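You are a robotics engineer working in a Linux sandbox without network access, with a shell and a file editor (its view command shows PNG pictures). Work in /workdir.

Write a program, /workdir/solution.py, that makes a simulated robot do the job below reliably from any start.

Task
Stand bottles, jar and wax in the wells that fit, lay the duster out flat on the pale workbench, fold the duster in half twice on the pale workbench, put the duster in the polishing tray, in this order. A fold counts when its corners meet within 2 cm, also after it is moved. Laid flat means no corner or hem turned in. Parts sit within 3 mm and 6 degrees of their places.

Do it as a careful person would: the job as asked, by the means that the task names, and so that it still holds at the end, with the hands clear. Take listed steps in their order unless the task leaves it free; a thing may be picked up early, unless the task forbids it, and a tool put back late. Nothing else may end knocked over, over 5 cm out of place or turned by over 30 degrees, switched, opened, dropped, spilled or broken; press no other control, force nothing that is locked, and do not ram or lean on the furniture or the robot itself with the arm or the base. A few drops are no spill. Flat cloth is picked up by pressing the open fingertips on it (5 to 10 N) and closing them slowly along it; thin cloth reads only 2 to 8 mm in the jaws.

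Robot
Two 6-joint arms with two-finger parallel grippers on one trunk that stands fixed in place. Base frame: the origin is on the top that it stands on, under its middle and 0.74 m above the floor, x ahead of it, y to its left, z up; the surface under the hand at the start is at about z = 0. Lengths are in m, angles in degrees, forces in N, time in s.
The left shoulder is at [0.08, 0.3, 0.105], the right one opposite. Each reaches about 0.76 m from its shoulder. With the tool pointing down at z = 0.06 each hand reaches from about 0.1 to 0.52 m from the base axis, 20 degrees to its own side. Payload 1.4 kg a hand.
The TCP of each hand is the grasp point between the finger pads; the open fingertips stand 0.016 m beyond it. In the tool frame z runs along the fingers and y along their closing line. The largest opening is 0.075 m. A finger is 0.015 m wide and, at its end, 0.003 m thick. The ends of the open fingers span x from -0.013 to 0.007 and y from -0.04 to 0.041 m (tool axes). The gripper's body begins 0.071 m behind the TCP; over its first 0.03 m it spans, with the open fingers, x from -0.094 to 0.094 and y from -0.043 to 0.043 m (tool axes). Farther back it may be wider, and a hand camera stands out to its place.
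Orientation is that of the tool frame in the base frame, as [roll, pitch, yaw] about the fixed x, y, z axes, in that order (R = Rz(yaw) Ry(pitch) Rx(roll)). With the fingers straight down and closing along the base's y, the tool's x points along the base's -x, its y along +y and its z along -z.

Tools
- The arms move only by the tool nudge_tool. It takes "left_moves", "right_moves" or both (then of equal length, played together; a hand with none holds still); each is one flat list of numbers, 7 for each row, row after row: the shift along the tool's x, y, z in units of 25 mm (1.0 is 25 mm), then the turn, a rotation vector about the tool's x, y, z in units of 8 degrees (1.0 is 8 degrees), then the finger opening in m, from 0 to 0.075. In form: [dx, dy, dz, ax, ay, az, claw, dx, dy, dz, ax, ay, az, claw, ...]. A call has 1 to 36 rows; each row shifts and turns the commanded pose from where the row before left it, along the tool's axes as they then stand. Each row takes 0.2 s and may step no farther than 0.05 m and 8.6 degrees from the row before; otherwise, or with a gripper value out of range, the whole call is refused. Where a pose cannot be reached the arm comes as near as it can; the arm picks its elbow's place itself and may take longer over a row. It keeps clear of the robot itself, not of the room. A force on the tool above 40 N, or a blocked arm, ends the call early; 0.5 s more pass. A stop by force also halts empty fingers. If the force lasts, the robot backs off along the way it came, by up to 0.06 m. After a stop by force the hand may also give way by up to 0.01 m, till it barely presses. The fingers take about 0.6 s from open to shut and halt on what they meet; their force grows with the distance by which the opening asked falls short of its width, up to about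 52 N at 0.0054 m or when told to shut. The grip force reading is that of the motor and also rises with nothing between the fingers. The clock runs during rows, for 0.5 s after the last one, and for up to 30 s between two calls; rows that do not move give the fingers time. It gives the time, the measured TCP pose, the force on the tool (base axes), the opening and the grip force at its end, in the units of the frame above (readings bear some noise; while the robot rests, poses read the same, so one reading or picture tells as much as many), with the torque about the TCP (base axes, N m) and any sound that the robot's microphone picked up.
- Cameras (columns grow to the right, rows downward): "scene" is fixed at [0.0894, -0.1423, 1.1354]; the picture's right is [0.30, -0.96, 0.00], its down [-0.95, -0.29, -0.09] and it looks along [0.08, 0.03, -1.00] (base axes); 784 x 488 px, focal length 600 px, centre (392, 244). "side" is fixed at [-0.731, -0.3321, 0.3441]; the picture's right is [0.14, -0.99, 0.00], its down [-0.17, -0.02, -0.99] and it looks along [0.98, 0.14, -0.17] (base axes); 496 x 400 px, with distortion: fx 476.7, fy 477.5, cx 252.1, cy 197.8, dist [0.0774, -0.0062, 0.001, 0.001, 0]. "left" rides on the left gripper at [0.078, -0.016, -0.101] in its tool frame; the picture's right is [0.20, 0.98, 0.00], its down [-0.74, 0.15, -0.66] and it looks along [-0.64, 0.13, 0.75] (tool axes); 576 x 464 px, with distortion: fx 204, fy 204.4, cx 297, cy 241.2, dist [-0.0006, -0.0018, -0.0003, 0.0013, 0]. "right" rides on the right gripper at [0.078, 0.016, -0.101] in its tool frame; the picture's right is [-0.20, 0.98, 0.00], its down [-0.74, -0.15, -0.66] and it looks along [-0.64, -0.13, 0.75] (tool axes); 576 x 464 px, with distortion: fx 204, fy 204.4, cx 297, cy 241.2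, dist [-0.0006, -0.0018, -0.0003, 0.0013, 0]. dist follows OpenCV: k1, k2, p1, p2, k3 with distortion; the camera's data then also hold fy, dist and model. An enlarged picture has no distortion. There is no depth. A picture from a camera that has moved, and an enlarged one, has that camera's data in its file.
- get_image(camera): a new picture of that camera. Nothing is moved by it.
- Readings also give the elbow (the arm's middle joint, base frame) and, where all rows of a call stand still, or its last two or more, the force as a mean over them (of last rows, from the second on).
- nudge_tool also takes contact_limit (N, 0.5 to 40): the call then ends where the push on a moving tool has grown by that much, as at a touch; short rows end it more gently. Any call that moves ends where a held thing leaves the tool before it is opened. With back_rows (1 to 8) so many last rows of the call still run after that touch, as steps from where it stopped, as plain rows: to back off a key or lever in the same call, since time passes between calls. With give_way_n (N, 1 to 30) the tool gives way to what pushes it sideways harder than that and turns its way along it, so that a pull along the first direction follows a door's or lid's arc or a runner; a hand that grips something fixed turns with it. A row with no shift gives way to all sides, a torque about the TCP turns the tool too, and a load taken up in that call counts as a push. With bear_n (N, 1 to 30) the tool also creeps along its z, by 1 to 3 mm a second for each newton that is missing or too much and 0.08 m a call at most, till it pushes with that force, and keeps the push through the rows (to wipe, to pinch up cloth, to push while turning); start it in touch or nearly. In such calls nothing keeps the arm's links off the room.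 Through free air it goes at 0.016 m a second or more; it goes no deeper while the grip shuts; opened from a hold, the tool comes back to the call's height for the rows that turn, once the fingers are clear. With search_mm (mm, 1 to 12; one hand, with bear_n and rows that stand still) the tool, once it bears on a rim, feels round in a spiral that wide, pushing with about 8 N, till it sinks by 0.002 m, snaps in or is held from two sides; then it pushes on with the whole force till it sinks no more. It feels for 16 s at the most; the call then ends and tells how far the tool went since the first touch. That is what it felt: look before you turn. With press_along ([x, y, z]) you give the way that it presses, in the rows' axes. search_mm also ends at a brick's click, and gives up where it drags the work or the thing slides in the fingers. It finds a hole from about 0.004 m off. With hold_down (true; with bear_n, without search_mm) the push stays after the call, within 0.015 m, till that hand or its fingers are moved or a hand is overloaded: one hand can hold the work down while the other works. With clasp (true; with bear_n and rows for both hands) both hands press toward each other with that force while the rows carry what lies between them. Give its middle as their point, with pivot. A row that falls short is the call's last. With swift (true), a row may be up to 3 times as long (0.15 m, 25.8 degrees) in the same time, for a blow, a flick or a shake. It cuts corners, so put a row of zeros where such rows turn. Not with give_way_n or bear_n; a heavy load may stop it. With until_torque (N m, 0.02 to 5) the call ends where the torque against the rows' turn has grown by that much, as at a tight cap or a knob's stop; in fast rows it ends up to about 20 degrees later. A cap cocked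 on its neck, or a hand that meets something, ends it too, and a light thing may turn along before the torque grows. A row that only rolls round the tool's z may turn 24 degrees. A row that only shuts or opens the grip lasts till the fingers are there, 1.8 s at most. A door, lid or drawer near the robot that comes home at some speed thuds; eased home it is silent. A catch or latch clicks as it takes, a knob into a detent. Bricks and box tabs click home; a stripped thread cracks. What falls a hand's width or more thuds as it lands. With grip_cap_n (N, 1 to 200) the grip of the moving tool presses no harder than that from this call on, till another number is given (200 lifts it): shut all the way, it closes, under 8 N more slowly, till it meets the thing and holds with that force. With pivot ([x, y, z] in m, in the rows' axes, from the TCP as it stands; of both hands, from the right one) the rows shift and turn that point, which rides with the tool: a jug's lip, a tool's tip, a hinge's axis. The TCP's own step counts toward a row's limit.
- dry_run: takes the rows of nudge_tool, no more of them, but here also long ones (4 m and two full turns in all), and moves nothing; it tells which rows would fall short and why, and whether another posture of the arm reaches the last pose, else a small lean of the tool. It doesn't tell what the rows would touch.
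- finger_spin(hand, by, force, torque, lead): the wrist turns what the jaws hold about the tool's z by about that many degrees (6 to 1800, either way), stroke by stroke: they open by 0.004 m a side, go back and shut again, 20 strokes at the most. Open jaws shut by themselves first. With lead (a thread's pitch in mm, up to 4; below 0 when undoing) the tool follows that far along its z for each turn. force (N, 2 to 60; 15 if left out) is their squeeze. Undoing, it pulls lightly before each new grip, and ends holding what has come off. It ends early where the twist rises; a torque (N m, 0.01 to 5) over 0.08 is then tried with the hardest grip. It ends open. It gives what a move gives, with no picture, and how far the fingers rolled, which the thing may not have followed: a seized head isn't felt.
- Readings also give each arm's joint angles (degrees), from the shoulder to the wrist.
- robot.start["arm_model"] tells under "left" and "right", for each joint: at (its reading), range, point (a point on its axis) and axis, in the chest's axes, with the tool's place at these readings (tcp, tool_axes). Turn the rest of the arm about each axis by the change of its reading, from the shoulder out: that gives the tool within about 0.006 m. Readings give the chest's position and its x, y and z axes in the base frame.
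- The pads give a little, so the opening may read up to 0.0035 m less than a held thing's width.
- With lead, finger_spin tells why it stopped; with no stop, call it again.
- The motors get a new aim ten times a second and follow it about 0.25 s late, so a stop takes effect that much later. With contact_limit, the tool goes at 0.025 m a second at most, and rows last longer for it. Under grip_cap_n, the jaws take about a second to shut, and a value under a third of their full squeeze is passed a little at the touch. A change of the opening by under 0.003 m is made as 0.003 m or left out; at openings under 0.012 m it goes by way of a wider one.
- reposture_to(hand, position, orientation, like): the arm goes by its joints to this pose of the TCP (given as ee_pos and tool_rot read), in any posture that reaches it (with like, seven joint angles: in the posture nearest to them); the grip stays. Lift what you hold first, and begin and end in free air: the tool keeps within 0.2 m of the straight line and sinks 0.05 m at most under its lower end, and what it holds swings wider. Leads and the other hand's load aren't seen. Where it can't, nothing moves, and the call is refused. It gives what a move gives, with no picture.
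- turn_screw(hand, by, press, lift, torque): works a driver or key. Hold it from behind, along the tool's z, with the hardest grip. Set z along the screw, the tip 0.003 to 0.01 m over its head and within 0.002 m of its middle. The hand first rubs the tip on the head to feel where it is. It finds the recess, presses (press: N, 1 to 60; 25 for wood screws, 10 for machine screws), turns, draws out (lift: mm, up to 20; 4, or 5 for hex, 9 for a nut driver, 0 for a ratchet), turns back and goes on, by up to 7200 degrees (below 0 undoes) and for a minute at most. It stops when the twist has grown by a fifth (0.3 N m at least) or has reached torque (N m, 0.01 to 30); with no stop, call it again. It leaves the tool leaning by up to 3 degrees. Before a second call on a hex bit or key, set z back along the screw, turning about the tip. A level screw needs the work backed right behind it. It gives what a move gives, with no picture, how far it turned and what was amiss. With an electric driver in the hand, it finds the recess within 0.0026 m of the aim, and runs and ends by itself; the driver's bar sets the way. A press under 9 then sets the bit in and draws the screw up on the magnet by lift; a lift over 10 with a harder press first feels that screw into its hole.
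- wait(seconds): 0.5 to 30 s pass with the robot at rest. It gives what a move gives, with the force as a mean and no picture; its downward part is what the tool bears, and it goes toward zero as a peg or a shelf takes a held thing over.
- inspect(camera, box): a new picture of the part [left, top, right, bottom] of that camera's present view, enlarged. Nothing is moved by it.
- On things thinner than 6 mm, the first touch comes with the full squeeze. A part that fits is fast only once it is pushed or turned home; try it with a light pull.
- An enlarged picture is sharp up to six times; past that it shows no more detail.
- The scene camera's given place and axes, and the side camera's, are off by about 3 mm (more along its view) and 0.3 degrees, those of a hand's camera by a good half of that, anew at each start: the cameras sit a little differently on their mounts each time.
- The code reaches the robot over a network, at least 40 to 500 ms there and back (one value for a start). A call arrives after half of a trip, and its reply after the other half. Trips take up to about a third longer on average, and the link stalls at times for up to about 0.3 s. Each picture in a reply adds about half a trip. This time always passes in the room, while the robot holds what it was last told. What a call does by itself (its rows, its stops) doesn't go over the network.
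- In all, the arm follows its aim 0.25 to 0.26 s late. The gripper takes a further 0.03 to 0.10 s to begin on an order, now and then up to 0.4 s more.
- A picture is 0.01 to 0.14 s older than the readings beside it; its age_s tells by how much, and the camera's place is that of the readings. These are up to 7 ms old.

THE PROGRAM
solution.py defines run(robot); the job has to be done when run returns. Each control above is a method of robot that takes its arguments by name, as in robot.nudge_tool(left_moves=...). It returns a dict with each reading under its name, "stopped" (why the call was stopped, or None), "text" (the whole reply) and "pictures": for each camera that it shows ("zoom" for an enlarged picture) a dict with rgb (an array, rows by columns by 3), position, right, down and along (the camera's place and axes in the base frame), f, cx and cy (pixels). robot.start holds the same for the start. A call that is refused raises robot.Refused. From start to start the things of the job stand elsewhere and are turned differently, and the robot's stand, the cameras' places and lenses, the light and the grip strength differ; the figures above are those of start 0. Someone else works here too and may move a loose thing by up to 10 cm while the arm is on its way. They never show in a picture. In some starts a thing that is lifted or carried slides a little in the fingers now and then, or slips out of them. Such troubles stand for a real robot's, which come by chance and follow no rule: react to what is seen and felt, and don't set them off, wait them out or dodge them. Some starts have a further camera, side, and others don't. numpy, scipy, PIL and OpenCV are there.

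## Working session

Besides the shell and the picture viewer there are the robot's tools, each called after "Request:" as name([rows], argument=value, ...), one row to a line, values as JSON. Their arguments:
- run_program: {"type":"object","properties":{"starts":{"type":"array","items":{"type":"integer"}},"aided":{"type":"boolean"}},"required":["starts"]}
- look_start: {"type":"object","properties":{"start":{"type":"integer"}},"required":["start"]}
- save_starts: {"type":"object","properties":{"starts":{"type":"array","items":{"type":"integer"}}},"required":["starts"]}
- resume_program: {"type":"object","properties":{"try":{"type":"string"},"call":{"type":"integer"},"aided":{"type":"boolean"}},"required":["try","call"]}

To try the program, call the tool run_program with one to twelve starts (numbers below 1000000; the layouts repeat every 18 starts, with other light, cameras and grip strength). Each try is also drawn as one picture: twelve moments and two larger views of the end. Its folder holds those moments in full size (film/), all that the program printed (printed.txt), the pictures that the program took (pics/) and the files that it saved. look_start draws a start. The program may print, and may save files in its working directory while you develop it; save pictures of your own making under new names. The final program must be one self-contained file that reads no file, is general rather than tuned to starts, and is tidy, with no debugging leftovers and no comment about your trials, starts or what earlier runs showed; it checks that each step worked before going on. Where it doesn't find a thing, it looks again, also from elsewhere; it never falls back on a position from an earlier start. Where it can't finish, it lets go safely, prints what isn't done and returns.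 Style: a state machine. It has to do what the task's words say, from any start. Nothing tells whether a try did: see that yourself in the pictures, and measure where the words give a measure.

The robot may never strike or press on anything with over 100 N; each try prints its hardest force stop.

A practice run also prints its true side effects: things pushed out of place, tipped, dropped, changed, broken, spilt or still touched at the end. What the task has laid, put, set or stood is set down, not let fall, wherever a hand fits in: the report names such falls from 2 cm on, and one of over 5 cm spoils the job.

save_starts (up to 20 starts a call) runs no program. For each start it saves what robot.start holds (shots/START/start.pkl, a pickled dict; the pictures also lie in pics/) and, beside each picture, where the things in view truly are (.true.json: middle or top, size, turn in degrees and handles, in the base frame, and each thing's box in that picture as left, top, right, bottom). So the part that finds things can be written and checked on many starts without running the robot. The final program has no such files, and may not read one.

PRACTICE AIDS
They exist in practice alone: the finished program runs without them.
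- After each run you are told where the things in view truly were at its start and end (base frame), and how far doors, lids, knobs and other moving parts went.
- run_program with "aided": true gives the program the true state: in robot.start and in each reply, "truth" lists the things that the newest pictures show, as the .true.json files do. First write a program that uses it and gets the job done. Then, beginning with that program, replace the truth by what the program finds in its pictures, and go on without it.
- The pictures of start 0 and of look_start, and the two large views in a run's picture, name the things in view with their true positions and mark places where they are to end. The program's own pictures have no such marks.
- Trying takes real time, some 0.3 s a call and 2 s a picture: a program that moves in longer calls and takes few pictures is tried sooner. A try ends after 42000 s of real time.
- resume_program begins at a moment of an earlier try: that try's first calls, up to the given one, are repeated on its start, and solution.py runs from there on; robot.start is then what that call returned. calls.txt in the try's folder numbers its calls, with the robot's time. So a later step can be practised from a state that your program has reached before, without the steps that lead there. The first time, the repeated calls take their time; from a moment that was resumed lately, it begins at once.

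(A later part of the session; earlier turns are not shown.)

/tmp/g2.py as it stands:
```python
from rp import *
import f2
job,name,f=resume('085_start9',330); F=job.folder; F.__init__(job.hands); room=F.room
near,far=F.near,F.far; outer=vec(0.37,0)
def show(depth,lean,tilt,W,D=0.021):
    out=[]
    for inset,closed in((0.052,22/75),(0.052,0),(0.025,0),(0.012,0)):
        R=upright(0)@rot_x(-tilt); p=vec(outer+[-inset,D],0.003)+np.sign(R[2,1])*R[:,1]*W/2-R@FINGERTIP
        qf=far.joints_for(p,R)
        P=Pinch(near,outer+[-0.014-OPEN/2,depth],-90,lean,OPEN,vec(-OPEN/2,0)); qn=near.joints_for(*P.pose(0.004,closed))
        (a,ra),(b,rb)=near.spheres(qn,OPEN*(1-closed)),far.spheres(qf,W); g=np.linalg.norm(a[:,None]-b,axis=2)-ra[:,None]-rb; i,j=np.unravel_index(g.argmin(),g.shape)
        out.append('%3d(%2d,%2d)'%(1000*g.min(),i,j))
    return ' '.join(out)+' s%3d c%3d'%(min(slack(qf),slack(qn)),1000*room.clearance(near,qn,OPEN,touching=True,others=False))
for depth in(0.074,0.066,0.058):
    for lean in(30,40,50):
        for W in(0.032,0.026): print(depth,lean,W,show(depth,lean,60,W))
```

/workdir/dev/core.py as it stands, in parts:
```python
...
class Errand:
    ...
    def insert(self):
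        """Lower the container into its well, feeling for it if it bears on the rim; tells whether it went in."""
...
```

```bash
cd /workdir; cat solution.py | head -50; cat dev/g2.py; cat dev/f2.py; cat parts/70_hands.py
```

```text
import sys; sys.path.insert(0,'/workdir/dev')
from w import *
import f2,g2
def run(robot):
    job=f2.start(robot,'117_start9',400); job.folder.__init__(job.hands); F=job.folder
    Folder.mark=lambda F,tag: g2.wide2(F,tag,F.far.tip()); Folder.take_fold=lambda F,f,m: g2.take_fold(F,f,m,0.047,0.023,6)
    r=Hands.run
    def run(H,arms,paths):
        n=len(paths[0])
        for a,b in((0,n//4),(n//4,n//2),(n//2,3*n//4),(3*n//4,n)): r(H,arms,[paths[0][a:b]]); g2.wide(F,'part')
    Hands.run=run
    F.draw_into_tray(job.look()); g2.wide(F,'end')
from w import *
import f2
def snap(F,tag,at):
    pts=np.array([vec(at[:2]+np.array([a*.02,b]),z) for a in(-1,1) for b in(-.045,.07) for z in(0,0.045)])
    F.rig.close_up('side',G.side['side'],pts); C=corners()
    log('   ',tag,float(F.far.reading('width')),mm(F.far.tip()),mm(C),'top-bot',mm((C[1]-C[0])[:2]),gaps())
def staged(F,pinch,jammed=0.012):
    arm=pinch.arm
    arm.follow([pinch.pose(0.02)], step=0.015); arm.settle(*pinch.pose(0.02)); arm.follow([pinch.pose(0.009)], step=0.008)
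    ws=np.array(closing(pinch.width, pace=0.0031, dwell=2)); n=len(ws)-4
    for a,b in((0,n-12),(n-12,n-6),(n-6,n),(n,n+4)):
        w=ws[a:b]; hold(F,pinch,w); snap(F,'w%d'%(1000*w[-1]),pinch.spot)
    F.hands.clamp([pinch],0.014); snap(F,'clamped',pinch.spot)
def hold(F,pinch,w):
    arm=pinch.arm; p,R=arm.aimed(); z=(p+R@FINGERTIP)[2]
    arm.play([arm.joints_for(*pinch.pose(z,1-x/pinch.width)) for x in w],w,bear_n=8,press_along=downward([pinch]),hold_down=True)
def wide(F,tag):
    at=F.far.tip(); pts=np.array([vec(at[:2]+np.array([a*.09,b]),z) for a in(-1,1) for b in(-.04,.2) for z in(0,max(0.08,at[2]))])
    F.rig.close_up('side',G.side['side'],pts); C=corners()
    log('   ',tag,float(F.far.reading('width')),mm(at),'c0',mm(C[0]),'c3,c2,c1 rel',mm(C[[3,2,1]]-C[0]),max(gaps()))
def draw(F,o,depth,stations,leave=((-0.076,0.032,0),(-0.084,0.05,0),(-0.084,0.09,0)),first=(0.035,0),at=0.5):
    core.HEM_DEPTH=depth; arm,side,fold=F.far,F.side,End(o,F.side)
    hem=F.hem_pinch(arm,fold,fold.inner+at*(fold.outer-fold.inner))
    x,y=F.room.tray.to_base(vec(FREE_FLOOR,0))[:2]*[1,side]
    course=grant(F.room,[[Wish(arm,vec(hem.end,first[0]),hem.R@rot_x(first[1]*side),0,DRAWING)]]+[[Wish(arm,vec(x,(y+run)*side,z),upright(0)@rot_x(roll*side),0.026,DRAWING)] for run,z,roll in (*stations,*leave)])
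    F.come_over(hem); F.grip_hem(hem,0.02); wide(F,'gripped')
    for k,c in enumerate(course[:-3]):
        F.hands.run([arm],lines([arm],[c],0.015,7.5)); wide(F,'s%d'%k)
    F.rig.play([arm],lines([arm],course[-3:],0.006,7.5),0.026); arm.holding=False; wide(F,'released')
def lifted(F,o,depth=0.047,inset=0.025,lift=0.04,roll=45,deep=0.05):
    """near hand tents the fold near the closed corner and lifts it; far hand takes it by its faces"""
    near,far,side=F.near,F.far,F.side; fold=End(o,side); core.HEM_DEPTH=depth
    middle=o.edge_from((fold.inner+fold.outer)/2,fold.inward)
    hem=F.hem_pinch(near,fold,fold.inner+inset*fold.along)
    x,y=F.room.tray.to_base(vec(FREE_FLOOR,0))[:2]*[1,side]
    draw=[(0.2,0.065,-45),(0.12,0.075,-35),(0.03,0.07,-15),(-0.025,0.05,0),(-0.048,0.03,5),(-0.056,0.02,5)]; leave=[(-0.058,0.045,5),(-0.06,0.09,5)]
    course=grant(F.room,[[Wish(far,vec(middle+0.02*fold.inward,0.045),upright(fold.yaw)@rot_x(-55*side),0,DRAWING)]]+[[Wish(far,vec(x,(y+run)*side,z),upright(0)@rot_x(roll*side),0.035,DRAWING)] for run,z,roll in draw+leave])
    ups=[c[0] for c in grant(F.room,[[Wish(near,vec(hem.end,z),upright(fold.yaw)@rot_x(r*side),0,STEADY)] for z,r in((0.02,0),(lift,roll),(lift+0.06,roll))])]
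    log('gap',mm(ball_gap(near.spheres(near.joints_for(*ups[1]),0.03),far.spheres(far.joints_for(*F.spatula(fold,middle,deep,0.005,tilt=BITE_TILT)),SCOOP_WIDTH))))
    F.come_over(hem); F.grip_hem(hem,0.02); wide2(F,'gripped',middle)
    near.follow(ups[:2],step=0.01); wide2(F,'lifted',middle)
    F.face(fold,middle); hand_picture(F.rig,far)
    far.follow([F.spatula(fold,middle,d,z,tilt=BITE_TILT) for d,z in((0,0.008),(deep,0.008))],step=0.01); wide2(F,'in',middle); hand_picture(F.rig,far)
    widths=vec(np.arange(SCOOP_WIDTH-0.005,0.0125,-0.005),0,0,0)
    far.play([far.joints_for(*F.spatula(fold,middle,deep,0.008+0.25*(SCOOP_WIDTH-w),w,BITE_TILT)) for w in widths],widths)
    far.hold(rows=2,grip_cap_n=40); far.hold(grip_cap_n=200); far.holding=True; wide2(F,'shut',middle)
    near.hold(0.03,3); near.holding=False; near.follow(ups[2:],step=0.015); wide2(F,'free',middle)
    for k,c in enumerate(course[:-2]):
        F.hands.run([far],lines([far],[c],0.015,7.5))
        if k in(2,4,6): wide(F,'s%d'%k)
    far.hold(0.035,3); far.holding=False; F.rig.follow([far],course[-2:],step=0.015); wide(F,'released')
def wide2(F,tag,at):
    pts=np.array([vec(at[:2]+np.array([a*.09,b]),z) for a in(-1,1) for b in(-.04,.19) for z in(0,0.06)])
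    F.rig.close_up('side',G.side['side'],pts); C=corners()
    log('   ',tag,[float(a.reading('width')) for a in F.rig.arms],[mm(a.tip()) for a in F.rig.arms],'c0',mm(C[0]),'rel',mm(C[[3,2,1]]-C[0]),max(gaps()))
def take_fold(F,fold,middle,depth=0.032,inset=None,force=10):
    near,far,side=F.near,F.far,F.side
    pin=Pinch(near,middle+0.115*fold.inward+0.0*fold.along,fold.yaw-90*side,RIDGE_LEAN,OPEN)
    at=middle if inset is None else fold.inner+inset*fold.along
    hem=F.hem_pinch(far,fold,at,depth); at=hem.end-depth*fold.inward
    F.hands.come_down([pin])
    p,R=near.aimed(); near.play([near.joints_for(p,R)]*9,OPEN,bear_n=force,press_along=downward([pin]),hold_down=True); near.holding=True
    F.room.travel(far,far.joints_for(*hem.pose(0.05)),hem.width)
    F.grip_hem(hem); wide2(F,'gripped',middle)
    far.follow([F.spatula(fold,at,depth-0.004,0.012,0.02,0)]*2,width=0.02)
    far.follow([F.spatula(fold,at,depth-0.004,z,0.02,t) for z,t in((0.011,30),(0.007,BITE_TILT))],width=0.02); wide2(F,'rolled',middle)
    if inset is not None: far.follow([F.spatula(fold,middle,depth-0.004,0.007,0.02,BITE_TILT)],step=0.005); wide2(F,'traced',middle)
    far.follow([F.spatula(fold,middle,depth-0.004,0.011,0,BITE_TILT)]*3,width=0); far.hold(rows=2,grip_cap_n=40); far.hold(grip_cap_n=200)
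    F.unpin(pin); far.holding=True; wide2(F,'shut',middle)
from w import *
def peek(F,tag,at,size=0.2,top=0.06):
    rig=F.rig; pts=np.array([vec(at[:2]+np.array([a*.11,b*size]),z) for a in(-1,1) for b in(-1,1) for z in(0,top)])
    if 'side' in G.side: rig.close_up('side',G.side['side'],pts)
    else: rig.close_up('scene',rig.scene,pts)
    log(' ',tag,[float(a.reading('width')) for a in rig.arms],[mm(a.tip()) for a in rig.arms],mm(corners()),gaps())
GIVE=(3,10,4)
def ridge(F,outline,gather=0.07,bias=0.0,force=7,end=0.09):
    sheet=Sheet(outline); right,left=sheet.ends(vec(0,1)); along=unit(left-right); middle=sheet.middle+bias*toward(heading(along)-90)
    P=F.hands.together(*(F.hands.pinches(arm,middle+arm.side*(end+gather/2)*along,heading(along)-90,OPEN,-arm.side*gather/2*along) for arm in F.rig.arms))
    log('ridge',[(mm(p.spot),p.lean) for p in P])
    F.hands.come_down(P)
    steps=np.linspace(0,1,9); F.hands.press(P,vec([0]*9,steps,1,1),None,force)
    peek(F,'pushed',middle)
    F.rig.rise(F.rig.arms,0.07); peek(F,'left',middle)
def wishes(F,spots,z,w,yaw=0): return [Wish(arm,vec(spots[arm is F.near],z),upright(yaw),w,GIVE) for arm in F.rig.arms]
def straddle(F,outline,z=0.02,bias=0.0):
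    sheet=Sheet(outline); closed,loose=sheet.ends(vec(1,0)); across=unit(loose-closed); off=vec(0,bias*F.side); arms=F.rig.arms
    spots=[closed+0.022*across+off,loose-0.019*across+off]
    course=grant(F.room,[wishes(F,spots,h,OPEN,heading(across)) for h in(z,0.045,0.07,0.09)])[::-1]
    log('straddle',mm(spots))
    for arm,pose in zip(arms,course[0]): F.room.travel(arm,arm.joints_for(*pose),OPEN)
    F.rig.follow(arms,course[1:3],step=0.015); F.rig.settle(arms,course[2])
    F.rig.follow(arms,course[3:],step=0.01); F.rig.settle(arms,course[3]); peek(F,'down',sheet.middle)
    F.rig.hold(arms,vec(np.arange(0.069,0.0125,-0.007),0,0,0),12); F.rig.hold(arms,rows=2,grip_cap_n=40); F.rig.hold(arms,grip_cap_n=200); peek(F,'shut',sheet.middle)
    for a in arms: a.holding=True
    return spots
def abreast(F,x,span,stations):
    return grant(F.room,[wishes(F,[vec(x+k*span/2,F.side*y) for k in(-1,1)],z,w) for y,z,w in stations])
def lay(F,spots,L=0.15):
    (x,y),span=np.mean(spots,0)*[1,F.side],dist(*spots)+0.003; arms=F.rig.arms
    lift=[(y,z,0) for z in(0.04,0.08,0.13,L+0.025)]
    lay=[(y,z,0) for y,z in((0.1,L+0.025),(0.18,L+0.022),(0.265,L+0.018),(0.26,L+0.003),(0.17,L-0.022),(0.11,0.09),(0.06,0.045),(0.025,0.015))]
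    leave=[(0.01,0.02,0.03),(-0.02,0.022,0.03),(-0.045,0.028,0.03),(-0.05,0.07,0.03)]
    course=abreast(F,x,span,lift+lay+leave)
    F.hands.run(arms,lines(arms,course[:4]+course[3:4]*3,0.02,7.5)); peek(F,'hang',vec(x,y*F.side),0.12,0.2)
    F.hands.run(arms,lines(arms,course[4:7]+course[6:7]*3,0.025,7.5)); peek(F,'out',vec(x,0.25*F.side),0.12,0.2)
    F.hands.run(arms,lines(arms,course[7:9],0.015,7.5)); peek(F,'touch',vec(x,0.2*F.side),0.12,0.16)
    F.hands.run(arms,lines(arms,course[9:-4],0.02,7.5))
    F.release(course[-4:],0.03)
def start(robot,run,n):
    job,name=load_job(robot,run,n); G.side={'side':load(glob.glob(f'/workdir/shots/{run.split("start")[1]}/pics/*side.png')[0])} if glob.glob(f'/workdir/shots/{run.split("start")[1]}/pics/*side.png') else {}
    G.rec.start=dict(G.rec.start,pictures=dict(G.rec.start.get('pictures',{}),**G.side)); install(); return job
def lag(F,tag,at,pic=True):
    rig=F.rig; pts=np.array([vec(at[:2]+np.array([a*.03,b*.05]),z) for a in(-1,1) for b in(-1,1) for z in(0,0.045)])
    rig.close_up('side',G.side['side'],pts); C=corners(); o=np.argsort(C[:,1]); lo,hi=sorted(o[:2]),sorted(o[2:])
    log('   ',tag,'w',float(F.near.reading('width')),'z',mm(F.near.tip()[2]),'len',mm([C[0,1]-C[1,1],C[3,1]-C[2,1]]),'d',mm((C[0]-C[3])[:2]),mm((C[1]-C[2])[:2]))
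def trial(F,spot,yaw,ends,force,z,pace=0.005):
    H,arm=F.hands,F.near; log('trial',mm(spot),ends,force,z); p=F.upright_pinch(arm,spot,yaw,OPEN)
    if arm.tip()[2]>0.1: F.come_over(p,0.014)
    else: arm.hold(OPEN,2); arm.follow([p.pose(0.014)]); arm.settle(*p.pose(0.014))
    arm.follow([p.pose(0.006)],step=0.008); lag(F,'before',spot)
    for end in ends:
        arm.hold(OPEN,3); H.stroke([p],closing(OPEN,end,pace),force); arm.follow([p.pose(z)]*2,step=0.008); lag(F,'stroke',spot)
    ws=vec(np.arange(end-0.008,0.013,-0.008),0,0,0); arm.hold(ws,len(ws)); arm.hold(rows=2,grip_cap_n=40); arm.hold(grip_cap_n=200); lag(F,'shut',spot)
    arm.follow([p.pose(0.06)],step=0.015); lag(F,'up',vec(spot,0)); arm.follow([p.pose(0.012)],step=0.015)
    for k,w in enumerate((0.025,0.025,0.03)):
        arm.follow([p.pose(0.014)]); arm.hold(w,2); arm.follow([p.pose(0.005)],step=0.008); H.stroke([p],[w]*7+list(np.arange(w,OPEN,0.007))+[OPEN]*2,6)
    arm.follow([p.pose(0.03)],step=0.015); lag(F,'undone',spot)
def come_over(F,pinch,height,hold_z=0.03):
    arm,other,pose=pinch.arm,F.rig.other(pinch.arm),pinch.pose(height)
    ws=[Wish(arm,vec(pinch.spot,0.065),pinch.R,pinch.width,(10,10,10))]
    if other.holding:
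        place=vec(other.tip()[:2],hold_z)
        aside=grant(F.room,[[Wish(other,place,upright(other.attitude[0]),give=(3,10,3)),Wish(arm,vec(pinch.spot,0.008),pose[1],pinch.width,FIXED)]])[0][0]
        log('   aside',ang(aside[1])); other.follow([aside],step=0.015); other.settle(*aside); ws.append(Wish(other,place,aside[1],give=FIXED))
    F.room.travel(arm,arm.joints_for(*grant(F.room,[ws])[0][0]),pinch.width)
    arm.follow([pose],step=0.015); arm.settle(*pose)
def ang(Rm):
    yaw=heading(Rm[:,1])-90; roll=np.degrees(np.arcsin(Rm[2,1])); z=rot_z(-yaw)@Rm[:,2]
    return 'yaw%4d roll%4d lean%4d'%(yaw,roll,np.degrees(np.arctan2(z[0],-z[2])))
def ruck2(F,p,ends,z):
    H,arm=F.hands,p.arm; come_over(F,p,0.016); arm.follow([p.pose(0.006)],step=0.008); lag(F,'before',p.spot)
    for k,end in enumerate(ends):
        if k: arm.follow([p.pose(0.018)]*2,step=0.008); arm.hold(OPEN,3); arm.follow([p.pose(0.007)],step=0.008)
        H.stroke([p],closing(OPEN,end,0.005),8); lag(F,'stroke',p.spot)
    arm.follow([p.pose(z+0.005)]*2,step=0.008); lag(F,'raised',p.spot)
    arm.hold(0.0,3); H.clamp([p],0.0); lag(F,'shut',p.spot); log('   w',[float(a.reading('width')) for a in F.rig.arms])
def take2(F,o,ends_e,ends_c,z=0.018,bias=0.0,lean_c=0):
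    closed,loose=Sheet(o).ends(vec(1,0)); v=unit(loose-closed); off=vec(0,bias*F.side)
    spots=[closed+0.022*v+off,loose-0.018*v+off]
    ruck2(F,F.upright_pinch(F.near,spots[1],heading(v),OPEN),ends_e,z)
    ruck2(F,Pinch(F.far,spots[0],heading(v),lean_c,OPEN),ends_c,z)
    return spots
def strokes(F,p,ends):
    H,arm=F.hands,p.arm; arm.follow([p.pose(0.006)],step=0.008)
    for k,end in enumerate(ends):
        if k: arm.follow([p.pose(0.018)]*2,step=0.008); arm.hold(OPEN,3); arm.follow([p.pose(0.007)],step=0.008)
        H.stroke([p],closing(OPEN,end,0.005),8); lag(F,'stroke',p.spot); log('     tip',mm(arm.tip()),mm(corners()[:,:2]))
def shut(F,p,z,lean):
    arm=p.arm; q=Pinch(arm,p.spot,p.yaw,lean,OPEN)
    arm.follow([p.pose(z+0.005),q.pose(z+0.002)],step=0.008); arm.settle(*q.pose(z))
    for k in range(4):
        arm.hold(vec(0.013,0,0,0),4); F.hands.clamp([q],0.0); lag(F,'shut',p.spot); log('     w',[float(a.reading('width')) for a in F.rig.arms],mm(arm.tip()),mm(corners()[:,:2]))
        if arm.reading('width')<0.005: break
        arm.hold(0.025,2); arm.follow([(q.pose(z)[0]+[0,0.005*(-1)**k,0],q.pose(z)[1])])
def take3(F,o,ends_e,ends_c,z=0.018,bias=0.0,lean_e=-42,lean_c=10,lean_c2=30):
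    closed,loose=Sheet(o).ends(vec(1,0)); v=unit(loose-closed); off=vec(0,bias*F.side)
    spots=[closed+0.022*v+off,loose-0.018*v+off]
    p=F.upright_pinch(F.near,spots[1],heading(v),OPEN); F.come_over(p,0.016); strokes(F,p,ends_e); shut(F,p,z,lean_e)
    p=Pinch(F.far,spots[0],heading(v),lean_c,OPEN); arm=F.far
    log('   gaps',[mm(F.room.clearance(arm,arm.joints_for(*p.pose(h)),OPEN,touching=True)) for h in(0,0.03,0.065)],mm(F.room.clearance(F.near,F.near.motor_joints(),0,touching=True,others=False)))
    ws=[Wish(arm,vec(p.spot,0.065),p.R,OPEN,(10,10,10)),Wish(F.near,F.near.tip(),F.near.pose()[1],give=FIXED)]
    F.room.travel(arm,arm.joints_for(*grant(F.room,[ws])[0][0]),OPEN); arm.follow([p.pose(0.016)],step=0.015); arm.settle(*p.pose(0.016))
    strokes(F,p,ends_c); shut(F,p,z,lean_c2)
    return spots
def shut(F,p,z):
    arm=p.arm; arm.follow([p.pose(z+0.005)]*2,step=0.008)
    for k in range(4):
        ws=vec(np.arange(arm.width-0.004,0.0125,-0.004),0,0,0); arm.hold(ws,len(ws)); F.hands.clamp([p],0.0); lag(F,'shut',p.spot); log('     w',[float(a.reading('width')) for a in F.rig.arms],mm(arm.tip()),mm(corners()[:,:2]))
        if arm.reading('width')<0.005: break
        arm.hold(0.025,2); arm.follow([(p.pose(z+0.005)[0]+[0,0.005*(-1)**k,0],p.pose(z)[1])])
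def take3(F,o,ends_e,ends_c,z=0.018,bias=0.0,lean_c=20):
    closed,loose=Sheet(o).ends(vec(1,0)); v=unit(loose-closed); off=vec(0,bias*F.side)
    spots=[closed+0.022*v+off,loose-0.018*v+off]
    p=F.upright_pinch(F.near,spots[1],heading(v),OPEN); F.come_over(p,0.016); strokes(F,p,ends_e); shut(F,p,z)
    p=Pinch(F.far,spots[0],heading(v),lean_c,OPEN); arm=F.far
    aside=grant(F.room,[[Wish(F.near,vec(spots[1],0.025),upright(heading(v)),give=(3,10,3)),Wish(arm,vec(p.spot,0.012),p.R,OPEN,FIXED)]])[0][0]
    log('   aside',ang(aside[1])); F.near.follow([aside],step=0.015); F.near.settle(*aside)
    held=Wish(F.near,vec(spots[1],0.025),aside[1],give=FIXED)
    way=[c[0] for c in grant(F.room,[[Wish(arm,vec(p.spot-[0,dy*F.side],h),p.R,OPEN,(10,10,10)),held] for dy,h in((0,0.05),(0.03,0.07),(0.08,0.09))])][::-1]
    F.room.travel(arm,arm.joints_for(*way[0]),OPEN); arm.follow(way[1:]+[p.pose(0.018)],step=0.015); arm.settle(*p.pose(0.018)); lag(F,'over',p.spot); peek(F,'over',p.spot+[0.07,0])
    strokes(F,p,ends_c); shut(F,p,z)
    return spots

# ---------------------------------------------------------- handling the duster

HOVER, ELBOW_EASY = 0.05, 38


class Pinch:
    """A way to pinch cloth: where the open fingertips come down, and the hand's drift in closing.

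    With a step, the finger toward which the hand drifts stands that much higher than the other. With a twist, the
    hand turns about the vertical as it drifts.
    """

    def __init__(self, arm, spot, yaw, lean, width, drift=(0, 0), step=0.0, twist=0.0):
        self.arm, self.spot, self.yaw, self.lean, self.width = arm, spot, yaw, lean, width
        self.R, self.drift, self.step, self.twist = attitude(yaw, lean), vec(drift, 0), step, twist
        self.end = spot + self.drift[:2]

    def pose(self, height=0.0, closed=0.0):
        """The tool's pose with the fingertips at a height and closed by a share of the way."""
        roll = np.degrees(self.step / max(self.width * (1 - closed), 0.02))
        R = rot_z(closed * self.twist) @ rot(roll * np.cross(unit(self.drift), UP)) @ self.R
        return vec(self.spot, height) + closed * self.drift - R @ FINGERTIP, R

    def postures(self):
        """Joint angles and openings: hovering, set down, and shut."""
        return [(self.arm.joints_for(*self.pose(z, closed)), self.width * (1 - closed)) for z, closed in ((HOVER, 0), (0, 0), (0, 1))]

    def balls(self):
        return [self.arm.spheres(q, width) for q, width in self.postures]


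def closing(width, end=0.0, pace=0.004, dwell=1):
    """Openings, row by row, for pressing, then closing slowly; the last bit is one step, as the gripper needs."""
    return [width] * 10 + list(np.arange(width, max(end, 0.013) - 0.0005, -pace).repeat(dwell)) + [end] * (1 if end else 4)


def downward(pinches):
    """The way down in the axes of the hands that make these pinches."""
    return unit(sum(pinch.R.T @ -UP for pinch in pinches)).tolist()


class Hands:
    """Pinching, carrying and laying cloth with one arm or both."""

    def __init__(self, room):
        self.room, self.rig = room, room.rig

    def holders(self):
        return [arm for arm in self.rig.arms if arm.holding]

    def pinches(self, arm, spot, yaw, width, drift=(0, 0), twist=0.0):
        """The pinches on a spot that an arm can make, by their lean about the closing line, upright first."""
        if self.room.tray.in_the_way(spot + np.outer([-0.5, 0, 0.5], width * toward(yaw + 90))):
            return
        for lean in sorted(range(-45, 46, 5), key=abs):
            pinch = Pinch(arm, spot, yaw, lean, width, drift, twist=twist)
            if all(slack(q) > 3 for q, _ in pinch.postures) and all(
                    self.room.clearance(arm, q, w, touching=True, others=False) > 0.004 for q, w in pinch.postures):
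                yield pinch

    @staticmethod
    def apart(both):
        return all(ball_gap(a, b) > 0.028 for a, b in itertools.product(*(pinch.balls for pinch in both)))

    def together(self, left, right):
        """Of the pinches open to the two hands, the most upright two that keep the arms apart, or None."""
        return next(filter(self.apart, sorted(itertools.product(left, right), key=lambda both: sum(p.lean ** 2 for p in both))), None)

    def come_down(self, pinches):
        """Bring the open fingertips to just above the cloth."""
        rig, arms = self.rig, [pinch.arm for pinch in pinches]
        for pinch in pinches:
            self.room.make_way(pinch.arm, [q for q, _ in pinch.postures])
        for pinch in pinches:
            self.room.travel(pinch.arm, pinch.postures[0][0], pinch.width)
        rig.settle(arms, [pinch.pose(HOVER) for pinch in pinches], 0.004)
        if rig.follow(arms, [[pinch.pose(0.025) for pinch in pinches]], step=0.015):
            raise Setback("the fingers met something on their way down")
        rig.settle(arms, [pinch.pose(0.025) for pinch in pinches])
        rig.follow(arms, [[pinch.pose(0.007) for pinch in pinches]], step=0.008, contact_limit=15)

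    def take(self, pinches):
        """Press the open fingertips on the cloth and close them slowly."""
        self.come_down(pinches)
        self.stroke(pinches, closing(pinches[0].width), 7)
        self.clamp(pinches, 0.008)

    def clamp(self, pinches, lift):
        """Squeeze with the full force, lift a little, and check that there is cloth between the fingers."""
        rig, arms = self.rig, [pinch.arm for pinch in pinches]
        rig.hold(arms, rows=2, grip_cap_n=40)
        rig.rise(arms, lift, grip_cap_n=200)
        for arm, pinch in zip(arms, pinches):
            arm.attitude, arm.holding = (pinch.yaw, pinch.lean), arm.reading("width") > 0.001
        if not all(arm.holding for arm in arms):
            self.undo(pinches)
            rig.rise(arms, 0.04)
            raise Setback("a pinch took no cloth")

    def press(self, pinches, shares, widths, force):
        """Bear on the bench while the hands go through shares of their drift, with these openings."""
        arms = [pinch.arm for pinch in pinches]
        heights = [(p + R @ FINGERTIP)[2] for p, R in (arm.aimed() for arm in arms)]
        paths = [[pinch.arm.joints_for(*pinch.pose(z, share)) for share in shares] for pinch, z in zip(pinches, heights)]
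        return self.rig.play(arms, paths, widths, bear_n=force, press_along=downward(pinches))

    def stroke(self, pinches, widths, force):
        """Bear on the bench while the opening runs through the widths and the hands drift along."""
        widths = np.array(widths)
        for _ in range(4):
            if not self.press(pinches, 1 - widths / pinches[0].width, widths, force):
                break
            widths = widths[abs(widths - np.mean([pinch.arm.reading("width") for pinch in pinches])).argmin():]

    def undo(self, pinches):
        """Undo pinches on the bench: the opening fingers spread the gathered cloth again."""
        width = pinches[0].width
        self.rig.follow([pinch.arm for pinch in pinches], [[pinch.pose(0.006, 1) for pinch in pinches]], step=0.008)
        self.stroke(pinches, [0.0] * 8 + list(np.arange(0.013, width, 0.004)) + [width] * 2, 5)
        for pinch in pinches:
            pinch.arm.holding = False

    def push(self, pinches):
        """Slide lying cloth under the open fingertips, as far as the pinches drift."""
        self.come_down(pinches)
        steps = np.linspace(0, 1, 3 + int(max(np.linalg.norm(pinches[0].drift) / 0.008, abs(pinches[0].twist) / 2)))
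        self.press(pinches, vec([0] * 9, steps, 1, 1), None, 5)
        self.rig.rise([pinch.arm for pinch in pinches], 0.04)

    def let_go(self, arms, width=0.03):
        self.rig.hold(arms, width, 2)
        for arm in arms:
            arm.holding = False
        self.rig.rise(arms, 0.04)

    def pose(self, arm, tip, roll, lean, liked=0):
        """The pose with the fingertips at a place whose outward pitch is nearest to the liked one."""
        for pitch in sorted(range(-30, 100, 2), key=lambda pitch: abs(pitch - liked)):
            R = rot_z(arm.bearing(tip)) @ rot_y(-pitch) @ attitude(roll, lean)
            q = arm.joints_for(tip - R @ FINGERTIP, R)
            if slack(q) > 4 and q[2] > ELBOW_EASY and self.room.clearance(arm, q, 0.0, touching=True, others=False) > 0.004:
                return tip - R @ FINGERTIP, R
        raise Setback(f"the {arm.name} hand cannot get to {np.round(tip, 2)}")

    def course(self, arms, stations):
        """The arms' poses, a short way apart, through stations that give (x, y, z, yaw, lean) for each fingertip."""
        stops = np.array([[vec(at[:3], wrap(at[3] - arm.bearing(at)), at[4]) for arm, at in zip(arms, station)]
                          for station in stations])
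        poses = []
        for last, move in zip(stops, np.diff(stops, axis=0)):
            count = int(1 + max(np.linalg.norm(move[:, :3], axis=1).max() / 0.05, abs(move[:, 3]).max() / 15))
            for k in range(1, count + 1):
                poses.append(self.poses(arms, last + move * k / count))
        return poses

    def poses(self, arms, stop):
        """Poses for (x, y, z, roll, lean) of each hand; two hands pitch as far as it takes to keep them apart."""
        for pitch in range(0, 61, 6):
            poses = [self.pose(arm, at[:3], np.clip(at[3], -105, 105), at[4], pitch) for arm, at in zip(arms, stop)]
            if len(arms) == 1 or self.gap([arm.joints_for(*pose) for arm, pose in zip(arms, poses)]) > 0.025:
                return poses
        raise Setback("the arms would meet")

    def gap(self, joints, width=0.0):
        return ball_gap(*(arm.spheres(q, width) for arm, q in zip(self.rig.arms, joints)))

    def carry(self, arms, stations, step=0.03):
        paths = lines(arms, self.course(arms, [[vec(arm.tip(), arm.attitude) for arm in arms], *stations]), step, 6)
        if len(arms) == 1:
            self.room.make_way(arms[0], paths[0][::3])
        self.run(arms, paths)
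        for arm, at in zip(arms, stations[-1]):
            arm.attitude = at[3:]

    def run(self, arms, paths, **options):
        stopped = self.rig.play(arms, paths, **options)
        for arm in arms:
            arm.holding = arm.holding and arm.reading("width") > 0.001
        if stopped or not all(arm.holding for arm in arms):
            raise Setback(stopped or "the duster slipped out of the fingers")

    def shake(self, arms, times):
        """Jerk the hanging cloth up and down so that its tangles drop out."""
        poses = [arm.aimed() for arm in arms]
        drops = (0.06, 0.0) * times + (0.0,) * 4
        self.run(arms, [[arm.joints_for(p - drop * UP, R) for drop in drops] for arm, (p, R) in zip(arms, poses)], swift=True)
```

```bash
cd /workdir; cat parts/60_cloth.py parts/80_spread.py
```

```text
# ------------------------------------------------------------ seeing the duster

SIDE = 0.356


class Tip:
    """A pointed place of the duster's outline, with the directions of its two flanks."""

    def __init__(self, index, place, rays):
        self.index, self.place, self.rays = index, place, rays
        self.inward = heading(rays[0] + rays[1])
        self.angle = abs(wrap(heading(rays[0]) - heading(rays[1])))


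class Stretch:
    """A fairly straight part of the outline between two tips, and how well it lies along the weave."""

    def __init__(self, ends, outward, bulge, along_weave):
        self.ends, self.outward, self.bulge, self.along_weave = ends, outward, bulge, along_weave
        self.length = dist(ends[0].place, ends[1].place)
        self.middle = (ends[0].place + ends[1].place) / 2
        self.merit = (min(self.length, 0.34) / 0.1 + 2 * along_weave - bulge / 0.02
                      - sum(abs(tip.angle - 90) for tip in ends) / 60 - max(self.length - 0.37, 0) / 0.03)


class Outline:
    """The duster as one picture shows it, laid out on the bench."""

    def __init__(self, cam, grid, searched, blocked, level=0.003):
        self.grid, places = grid, grid.places()
        self.rgb, seen = grid.picture(cam, level)
        self.seen = seen & (sample(blocked, project(cam, np.dstack([places, 0 * seen]))) == 0)
        cloth = (yellower_than_wood(self.rgb, self.seen) > 0.23) & seen & searched
        labels, _ = ndimage.label(ndimage.binary_opening(cloth, iterations=2))
        self.mask = ndimage.binary_fill_holes(labels == 1 + np.argmax(np.bincount(labels.ravel(), minlength=2)[1:]))
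        self.share = self.mask.sum() * grid.cell ** 2 / SIDE ** 2
        if self.share < 0.015:
            raise Setback("the duster is not to be seen")
        contour = max(cv2.findContours(self.mask.astype(np.uint8), cv2.RETR_EXTERNAL, cv2.CHAIN_APPROX_NONE)[0], key=len)
        self.rim = grid.place(contour[:, 0, ::-1])
        self.cells = places[self.mask]
        self.middle = self.cells.mean(0)
        self.depth = ndimage.distance_transform_edt(self.mask) * grid.cell
        self.in_view = grid.read(ndimage.binary_erosion(self.seen, iterations=int(0.008 / grid.cell)), self.rim)

    def tips(self):
        """The outline's pointed places that lie in plain view."""
        disc = np.hypot(*(np.indices((41, 41)) - 20)) * self.grid.cell < 0.025
        angles = 360 * self.grid.read(cv2.filter2D(self.mask.astype(np.float32), -1, disc / disc.sum()), self.rim) - 8
        tips = []
        for k in np.flatnonzero((angles == ndimage.minimum_filter1d(angles, 31, mode="wrap")) & (angles < 145) & self.in_view):
            flanks = [self.rim[(k + way * np.arange(5, 28)) % len(self.rim)] for way in (1, -1)]
            middles = [flank.mean(0) for flank in flanks]
            rays = [np.linalg.svd(flank - middle)[2][0] for flank, middle in zip(flanks, middles)]
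            rays = [ray * np.sign(ray @ (middle - self.rim[k])) for ray, middle in zip(rays, middles)]
            apex = middles[0] + rays[0] * np.linalg.lstsq(np.transpose(rays), middles[1] - middles[0], rcond=None)[0][0]
            if all(dist(self.rim[k], tip.place) > 0.015 for tip in tips):
                tips.append(Tip(k, apex if dist(apex, self.rim[k]) < 0.007 else self.rim[k], rays))
        return tips

    def weave(self):
        """For each cell, the strength of the red check line through it times e to the 4i(its heading)."""
        red = tints(self.rgb, 1.2)[1]
        xx, xy, yy = (cv2.Sobel(red, cv2.CV_32F, 2 - k, k, ksize=5) for k in (2, 1, 0))
        bend = (xx - yy + 2j * xy)[self.mask]
        strength = np.minimum(abs(bend), np.maximum(-(xx + yy)[self.mask], 0)) * (self.depth[self.mask] > 0.006)
        return np.maximum(strength - 2 * np.median(abs(bend)), 0) * np.exp(2j * np.angle(bend))

    def stretches(self):
        weave, found = self.weave(), []
        for a, b in itertools.permutations(self.tips(), 2):
            along, length = unit(b.place - a.place), dist(a.place, b.place)
            across = np.array([-along[1], along[0]])
            bulge = abs((np.roll(self.rim, -a.index, 0)[:(b.index - a.index) % len(self.rim) + 1] - a.place) @ across).max()
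            if length > 0.11 and bulge < 0.06:
                run, depth = ((self.cells - a.place) @ np.column_stack([along, across])).T
                lines = weave[(run > 0) & (run < length) & (abs(depth) < 0.06)]
                match = (lines.sum() * np.exp(-4j * np.radians(heading(along)))).real / (abs(lines).sum() + 1e-9)
                found.append(Stretch((a, b), across * np.sign((a.place - self.middle) @ across), bulge, match))
        return found

    def on_check_line(self, place, along):
        """The place moved sideways onto the red line that runs near it for some way along a direction."""
        offsets, across = np.arange(-0.014, 0.0141, 0.0005), toward(heading(along) + 90)
        places = place + offsets[:, None, None] * across + np.linspace(-0.005, 0.025, 15)[:, None] * along
        redness = sample(tints(self.rgb, 0.8)[1], self.grid.index(places)[..., ::-1] + 0.5).mean(1)
        return place + offsets[redness.argmax()] * across

    def edge_from(self, place, inward):
        """Where the cloth begins on a line through a place near its edge."""
        line = place + np.arange(-0.02, 0.03, 0.001)[:, None] * inward
        return line[self.grid.read(self.mask, line).argmax()]

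    def spot(self, tip, yaw, width):
        """The place nearest to a tip where both open fingers come down on cloth, or None."""
        near = self.cells[np.linalg.norm(self.cells - tip.place, axis=1) < 0.06]
        soles = np.array([side * width / 2 * toward(yaw + 90) + end * 0.005 * toward(yaw) for side in (-1, 1) for end in (-1, 1)])
        near = near[self.grid.read(self.depth, near[:, None] + soles).min(1) > 0.008]
        return near[np.linalg.norm(near - tip.place, axis=1).argmin()] if len(near) else None


class Sheet:
    """The four-sided figure that fits an outline best, and how far the outline strays from it."""

    def __init__(self, outline):
        rim = outline.rim
        centre, self.size, turn = cv2.minAreaRect(rim.astype(np.float32))
        corners = cv2.boxPoints((centre, self.size, turn)).astype(float)
        for _ in range(2):
            sides = []
            for a, b in zip(corners, np.roll(corners, -1, 0)):
                run, off = (rim - a) @ unit(b - a) / dist(a, b), (rim - a) @ toward(heading(b - a) + 90)
                near = rim[(run > 0.08) & (run < 0.92) & (abs(off) < 0.04)]
                line = cv2.fitLine((1000 * (near if len(near) > 10 else np.array([a, b]))).astype(np.float32), cv2.DIST_L1, 0, 0.01, 0.01)
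                dx, dy, x, y = line.ravel()
                sides.append(vec(-dy, dx, (dy * x - dx * y) / 1000))
            crossings = np.cross(np.roll(sides, 1, 0), sides)
            corners = crossings[:, :2] / crossings[:, 2:]
        self.corners, following = corners, np.roll(corners, -1, 0)
        self.lengths = np.linalg.norm(following - corners, axis=1)
        self.midpoints = (corners + following) / 2
        border = corners + (following - corners) * np.linspace(0, 1, 100)[:, None, None]
        gaps = np.linalg.norm(border[:, :, None] - rim, axis=3)
        self.stray = max(gaps.min((0, 1)).max(), gaps.min(2).max())
        self.corner_gaps, self.side_gap = gaps[0].min(1), gaps[17:83].min(2).max()
        self.whole, self.middle = outline.in_view.all(), corners.mean(0)

    def ends(self, way):
        """The midpoints of the two opposite sides that lie hindmost and foremost in a direction."""
        k = np.argmin(self.midpoints @ way)
        return self.midpoints[k], self.midpoints[k - 2]

    def fits(self, long, short, under, over, stray):
        """Whether it is a rectangle of these sides, within so much under and over, and the outline keeps to it."""
        excess = np.sort(self.lengths) - [short, short, long, long]
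        return bool(self.whole and excess.min() > -under and excess.max() < over and self.stray < stray)


def outline_in(room, cam, low, high, cell=0.0015, level=0.003):
    """The outline of the duster within a rectangle of the bench, or None."""
    grid = Grid(low, high, cell)
    cells = np.dstack([grid.places(), np.full(grid.shape, level)]).reshape(-1, 3)
    behind = [hidden_by(cells, cam["position"], t.foot, t.radius + 0.007, t.height + 0.004) for t in room.tray.containers]
    searched = ((cells[:, 0] < room.front + 0.04) & ~np.any(behind, 0)).reshape(grid.shape)
    blocked = room.arm_mask(cam) if cam["position"][2] > OVERHEAD else finger_mask(cam["rgb"])
    try:
        return Outline(cam, grid, searched, blocked, level)
    except Setback:
        return None


def search_duster(room):
    """The duster's rough outline, sought over all the bench: from above, past the arms, then with the hand cameras."""
    rig, bench = room.rig, ((-0.1, -0.9), (0.75, 0.9), 0.004, 0.015)

    def views():
        yield rig.picture("scene")
        room.clear_view(np.vstack([patch((0.1, y - 0.15), (0.45, y + 0.15)) for y in (-0.55, 0.55)]))
        yield rig.picture("scene")
        for y, arm in itertools.product((0.55, 0.1), rig.arms):
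            yield look_at(room, arm, patch((0.1, arm.side * y - 0.15), (0.45, arm.side * y + 0.15)))

    for cam in views():
        outline = outline_in(room, cam, *bench)
        if outline:
            return outline
    raise Setback("the duster is not to be seen")


def see_duster(room, low, high, level=0.003):
    """The duster's outline, from an enlarged picture of where it should lie, or else of where it is found."""
    rig, low, high, points = room.rig, vec(low), vec(high), patch(low, high)
    for _ in range(3):
        room.clear_view(points)
        cam = rig.close_up("scene", rig.scene, patch(low - 0.03, high + 0.03))
        room.survey(cam)
        outline = outline_in(room, cam, low - 0.03, high + 0.03, level=level)
        if outline and outline.in_view.all():
            return outline
        rim = (outline or search_duster(room)).rim
        low, high = rim.min(0) - 0.04, rim.max(0) + 0.04
        points = np.column_stack([rim + 0.15 * (rim - rim.mean(0)), np.zeros(len(rim))])[::len(rim) // 60 + 1]
        if outline and not in_picture(rig.scene, project(rig.scene, points)).all():
            break
    arm = rig.arms[0 if rim[:, 1].mean() > 0 else 1]
    other = outline_in(room, look_at(room, arm, patch(low, high)), low - 0.03, high + 0.03, level=level)
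    if other and (other.in_view.all() or not outline):
        return other
    if not outline:
        raise Setback("the duster is not to be seen")
    return outline
# --------------------------------------------------------- spreading the duster

PINCH, TAUT, NEAR_HEM, HANGING = 0.05, 0.37, 0.145, (0.43, 0.42)


def bar(middle, z, span, yaws, turn=0.0, leans=(0, 0)):
    """A station for both hands, a span apart on a line that is turned from the y axis."""
    return [vec(middle + side * span / 2 * toward(90 + turn), z, yaw + turn, lean)
            for side, yaw, lean in zip((1, -1), yaws, leans)]


class Pair:
    """Two pinches and the way on which they lift the cloth until it hangs across the robot's front."""

    def __init__(self, pinches, turn, centre_y):
        self.pinches, self.turn, self.centre_y = pinches, turn, centre_y
        self.yaws = [pinch.yaw - turn for pinch in pinches]
        line = pinches[0].end - pinches[1].end
        self.span = np.linalg.norm(line) - 0.004
        middle, goal, slant = pinches[1].end + line / 2, vec(0.37, centre_y), wrap(heading(line) - 90)
        self.lift = [bar(middle + (goal - middle) * t, 0.06 + 0.2 * t, self.span, [y + (turn - slant) * (1 - t) for y in self.yaws],
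                         slant * (1 - t), [pinch.lean * (1 - t) for pinch in pinches]) for t in np.linspace(0, 1, 5)]

    def at(self, x, z):
        return bar(vec(x, self.centre_y), z, self.span, self.yaws)


class Spreader:
    """Gets the duster flat by lifting it again and again by two tips of its outline and laying it out."""

    def __init__(self, hands):
        self.hands, self.room, self.rig = hands, hands.room, hands.rig
        self.random = np.random.default_rng(0)
        self.centre_y = 0.03 * self.room.open_side
        self.laid_outward, self.wiped = False, []

    def tip_pinches(self, arm, outline, tip, turn):
        """The pinches that an arm can make at a tip, each with its cost."""
        options = []
        for yaw, cost in ((-90, 0), (-45, 0.5), (0, 0.7), (45, 1.2)):
            yaw = turn + arm.side * yaw
            spot, closing = outline.spot(tip, yaw, PINCH), toward(yaw + 90)
            if spot is not None:
                drift = PINCH / 2 * np.clip(2 * closing @ toward(tip.inward), -1, 1) * closing
                options += [(cost + abs(pinch.lean) / 30 + dist(spot, tip.place) / 0.02, pinch)
                            for pinch in self.hands.pinches(arm, spot, yaw, PINCH, drift)]
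        return options

    def plan_pair(self, outline, stretch):
        """The best way for the two hands to take a stretch by its ends, or None."""
        hands, options = self.hands, []
        for tips in (stretch.ends, stretch.ends[::-1]):
            turn = wrap(heading(tips[0].place - tips[1].place) - 90)
            if abs(turn) < 110:
                choices = [self.tip_pinches(arm, outline, tip, turn) for arm, tip in zip(self.rig.arms, tips)]
                cost = abs(turn) / 45 + 2 * (outline.share > 0.8) * (stretch.outward @ toward(turn) > 0)
                options += [(a + b + cost, turn, left, right) for (a, left), (b, right) in itertools.product(*choices)]
        options = (option for option in sorted(options, key=lambda option: option[0]) if hands.apart(option[2:]))
        for _, turn, *pinches in itertools.islice(options, 4):
            pair = Pair(pinches, turn, self.centre_y)
            try:
                hands.course(self.rig.arms, [[vec(p.end, 0.01, p.yaw, p.lean) for p in pinches], *pair.lift,
                                             *(pair.at(*station) for station in (HANGING, *self.inward_way(), (0.24, 0.03)))])
                return pair
            except Setback:
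                continue
        return None

    def corner_wipe(self, outline):
        """The stroke that skims outward over a curled corner of the otherwise flat duster, or None."""
        sheet = Sheet(outline)
        if outline.share < 0.92 or sheet.side_gap > 0.015 or sheet.corner_gaps.max() > 0.032:
            return None
        for corner, gap in zip(sheet.corners, sheet.corner_gaps):
            if gap > 0.008 and sum(dist(corner, place) < 0.04 for place in self.wiped) < 2:
                arm, out, run = self.rig.arms[int(corner[1] < sheet.middle[1])], unit(corner - sheet.middle), 0.035 + 2 * gap
                strokes = [pinch for turn in (0, 45, -45, 90, -90) for pinch in self.hands.pinches(
                    arm, corner - (run + 0.006) * out, arm.bearing(corner) + turn, 0.0, run * out)]
                if strokes:
                    return min(strokes, key=lambda stroke: abs(stroke.lean))
        return None

    def wipe(self, stroke):
        """Skim a fingertip along the stroke, just above the cloth, and press down at its end."""
        self.wiped.append(stroke.end)
        self.hands.come_down([stroke])
        stroke.arm.settle(*stroke.pose(0.006))
        stroke.arm.follow([stroke.pose(0.006, 1)], step=0.006)
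        self.hands.press([stroke], [1] * 8, None, 3)
        self.rig.rise([stroke.arm], 0.04)

    def step(self, outline):
        """Wipe a curled corner flat, or else lift and lay the duster once, in the way that promises most."""
        def merit(stretch):
            return stretch.merit - 2 * self.laid_outward * stretch.outward[0] + self.random.normal(0, 0.2)

        stroke = self.corner_wipe(outline)
        if stroke:
            return self.wipe(stroke)
        self.wiped = []
        for stretch in sorted(outline.stretches(), key=merit, reverse=True)[:10]:
            pair = self.plan_pair(outline, stretch)
            if pair:
                self.laid_outward = False
                flipped = stretch.outward @ toward(pair.turn) > 0
                self.hands.take(pair.pinches)
                self.hang(pair)
                if flipped and outline.share > 0.7 and pair.span > 0.28:
                    return self.lay_outward(pair)
                return self.lay_inward(pair, not flipped and pair.span > 0.26)
        self.laid_outward = False
        return self.toss(outline)

    def hang(self, pair):
        """Lift the cloth, draw it taut between the hands, and shake it out."""
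        hands, arms = self.hands, self.rig.arms
        hands.carry(arms, [*pair.lift, pair.at(*HANGING)])
        reached = pair.span
        while reached > pair.span - 0.015 and pair.span < TAUT:
            pair.span += 0.025
            hands.carry(arms, [pair.at(*HANGING)])
            reached = dist(arms[0].tip(), arms[1].tip())
        pair.span = min(reached + 0.004, TAUT)
        hands.carry(arms, [pair.at(*HANGING)])
        hands.shake(arms, 3)

    def lay_outward(self, pair):
        """Lay the cloth away from the robot, which leaves its free hem flat and near."""
        end = min(self.room.front - 0.04, 0.56)
        stations = (0.29, 0.36), (0.28, 0.325), (0.42, 0.25), (end, 0.1), (end, 0.02)
        self.hands.carry(self.rig.arms, [pair.at(*station) for station in stations])
        self.hands.let_go(self.rig.arms)
        self.laid_outward = True

    def inward_way(self):
        """Stations (x, z) on which the cloth comes toward the robot over the bench's edge, if there is one."""
        front = self.room.front
        if front > 0.64:
            return (0.63, 0.36), (0.63, 0.325), (0.42, 0.21)
        return (front + 0.06, 0.35), (front + 0.07, 0.2), (front - 0.05, 0.1), (front - 0.15, 0.06)

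    def lay_inward(self, pair, gently):
        """Draw the cloth toward the robot, which opens what is folded under."""
        hands, arms, end = self.hands, self.rig.arms, NEAR_HEM + PINCH + 0.008
        hands.carry(arms, [pair.at(*station) for station in (*self.inward_way(), (end + 0.07, 0.045))])
        landing = gently and hands.together(*(
            hands.pinches(arm, at[:2] - drift, at[3], PINCH, drift) for arm, at, pinch in zip(arms, pair.at(end, 0), pair.pinches)
            for drift in [(rot_z(-pair.turn) @ pinch.drift)[:2]]))
        if landing:
            self.land(landing)
        else:
            hands.carry(arms, [pair.at(end, 0.015)])
            hands.let_go(arms)

    def land(self, pinches):
        """Set held corners down so that they point the right way, unroll them, and draw the hem straight."""
        rig, arms = self.rig, self.rig.arms

        def pose(pinch, back, z, tilt):
            poses = ((vec(pinch.end + [back, 0], z) - R @ FINGERTIP, R) for R in (rot_y(t) @ pinch.R for t in range(tilt, -1, -4)))
            return next((pose for pose in poses if slack(pinch.arm.joints_for(*pose)) > 2), pinch.pose(z, 1))

        stations = (0.022, 0.035, 28), (0.012, 0.01, 28), (0, 0.007, 0)
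        self.hands.run(arms, lines(arms, [[pose(pinch, *station) for pinch in pinches] for station in stations], 0.01, 5))
        self.hands.undo(pinches)
        rig.follow(arms, [[(p + [-0.015, arm.side * 0.008, 0], R) for arm in arms for p, R in [arm.aimed()]]], step=0.005,
                   bear_n=5, press_along=downward(pinches))
        rig.rise(arms, 0.04)
        overhang = NEAR_HEM + SIDE + 0.008 - self.room.front
        if overhang > 0.004:
            self.draw_in(vec(-overhang, -0.4 * overhang * self.room.open_side))

    def draw_in(self, way):
        """Slide the flat cloth toward the robot, where the bench is too short for it."""
        both = self.hands.together(*(
            [pinch for yaw in (0, -45, -90) for pinch in self.hands.pinches(
                arm, vec(NEAR_HEM + 0.05, self.centre_y + arm.side * 0.12), arm.side * yaw, 0.04, way)] for arm in self.rig.arms))
        if both:
            self.hands.push(both)

    def toss(self, outline):
        """Lift the duster with one hand, shake it out, and lay it down between the arms."""
        hands, side = self.hands, 1 if outline.middle[1] > -0.1 * self.room.open_side else -1
        arm = self.rig.arms[side < 0]
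        room_for_fingers = np.minimum(outline.depth[outline.mask], 0.03) + np.minimum(self.room.grid.read(self.room.clutter_gap, outline.cells), 0.1) / 3
        merits = room_for_fingers + self.random.uniform(0, 0.006, len(outline.cells))
        pinches = (pinch for spot in outline.cells[np.argsort(-merits)[:4000:40]] for turn in (0, 45, -45, 90, -90)
                   for pinch in hands.pinches(arm, spot, arm.bearing(spot) + turn, 0.06))
        pinch = next(pinches, None)
        if pinch is None:
            raise Setback("no place on the duster is within reach")
        hands.take([pinch])
        roll, start = pinch.yaw - arm.bearing(pinch.spot), pinch.spot
        raised = arm.axis[:2] + max(arm.radius(start), 0.3) * toward(arm.bearing(start))

        def station(place, z):
            return [vec(place, z, arm.bearing(place) + roll, 0)]

        swing = [arm.axis[:2] + 0.42 * toward(angle) for angle in np.linspace(arm.bearing(start), -50 * side, 5)]
        hands.carry([arm], [[vec(start, 0.12, pinch.yaw, pinch.lean)], station(raised, 0.33), *(station(place, 0.55) for place in swing)])
        hands.shake([arm], 3)
        hands.carry([arm], [station(vec(0.33, self.centre_y + y * side), z) for y, z in ((-0.12, 0.5), (-0.11, 0.3), (0.14, 0.03))])
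        hands.let_go([arm])
```

```bash
cd /workdir; cat > solution.py <<'E'
import sys; sys.path.insert(0,'/workdir/dev')
import w
def run(robot):
    print('clock only')
E
```

```text
(no output)
```

Request:
run_program(starts=[9], aided=true)

```text
start 9: the program ran to its end; ended at 0 s after 0 calls; force stops 0; side effects: none; picture: runs/137_start9/film.png
truly, at the start (base frame, m): polishing tray middle [0.243, -0.012, 0.014], turned 29.0 degrees; shellac bottle middle [0.284, 0.028, 0.054], turned 29.0 degrees; oil bottle middle [0.244, -0.119, 0.046], turned 29.0 degrees; pumice jar middle [0.323, -0.065, 0.034], turned 29.0 degrees; wax stick middle [0.201, -0.029, 0.044], turned 29.0 degrees; duster middle [0.294, 0.571, 0.017], its own corners [[0.241, 0.458, 0.001], [0.215, 0.587, 0.001], [0.411, 0.645, 0.001], [0.406, 0.59, 0.001]], 27% lying open; pale workbench top [0.16, 0.345, 0.0], turned -90.0 degrees; polishing tray top [0.26, -0.043, 0.006], turned 29.0 degrees
truly, at the end (base frame, m): polishing tray middle [0.243, -0.012, 0.014], turned 29.0 degrees; shellac bottle middle [0.284, 0.028, 0.054], turned 29.0 degrees; oil bottle middle [0.244, -0.119, 0.046], turned 29.0 degrees; pumice jar middle [0.323, -0.065, 0.034], turned 29.0 degrees; wax stick middle [0.201, -0.029, 0.044], turned 29.0 degrees; duster middle [0.294, 0.571, 0.017], its own corners [[0.241, 0.458, 0.001], [0.215, 0.587, 0.001], [0.411, 0.645, 0.001], [0.406, 0.59, 0.001]], 27% lying open; pale workbench top [0.16, 0.345, 0.0], turned -90.0 degrees; polishing tray top [0.26, -0.043, 0.006], turned 29.0 degrees
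clock only
```

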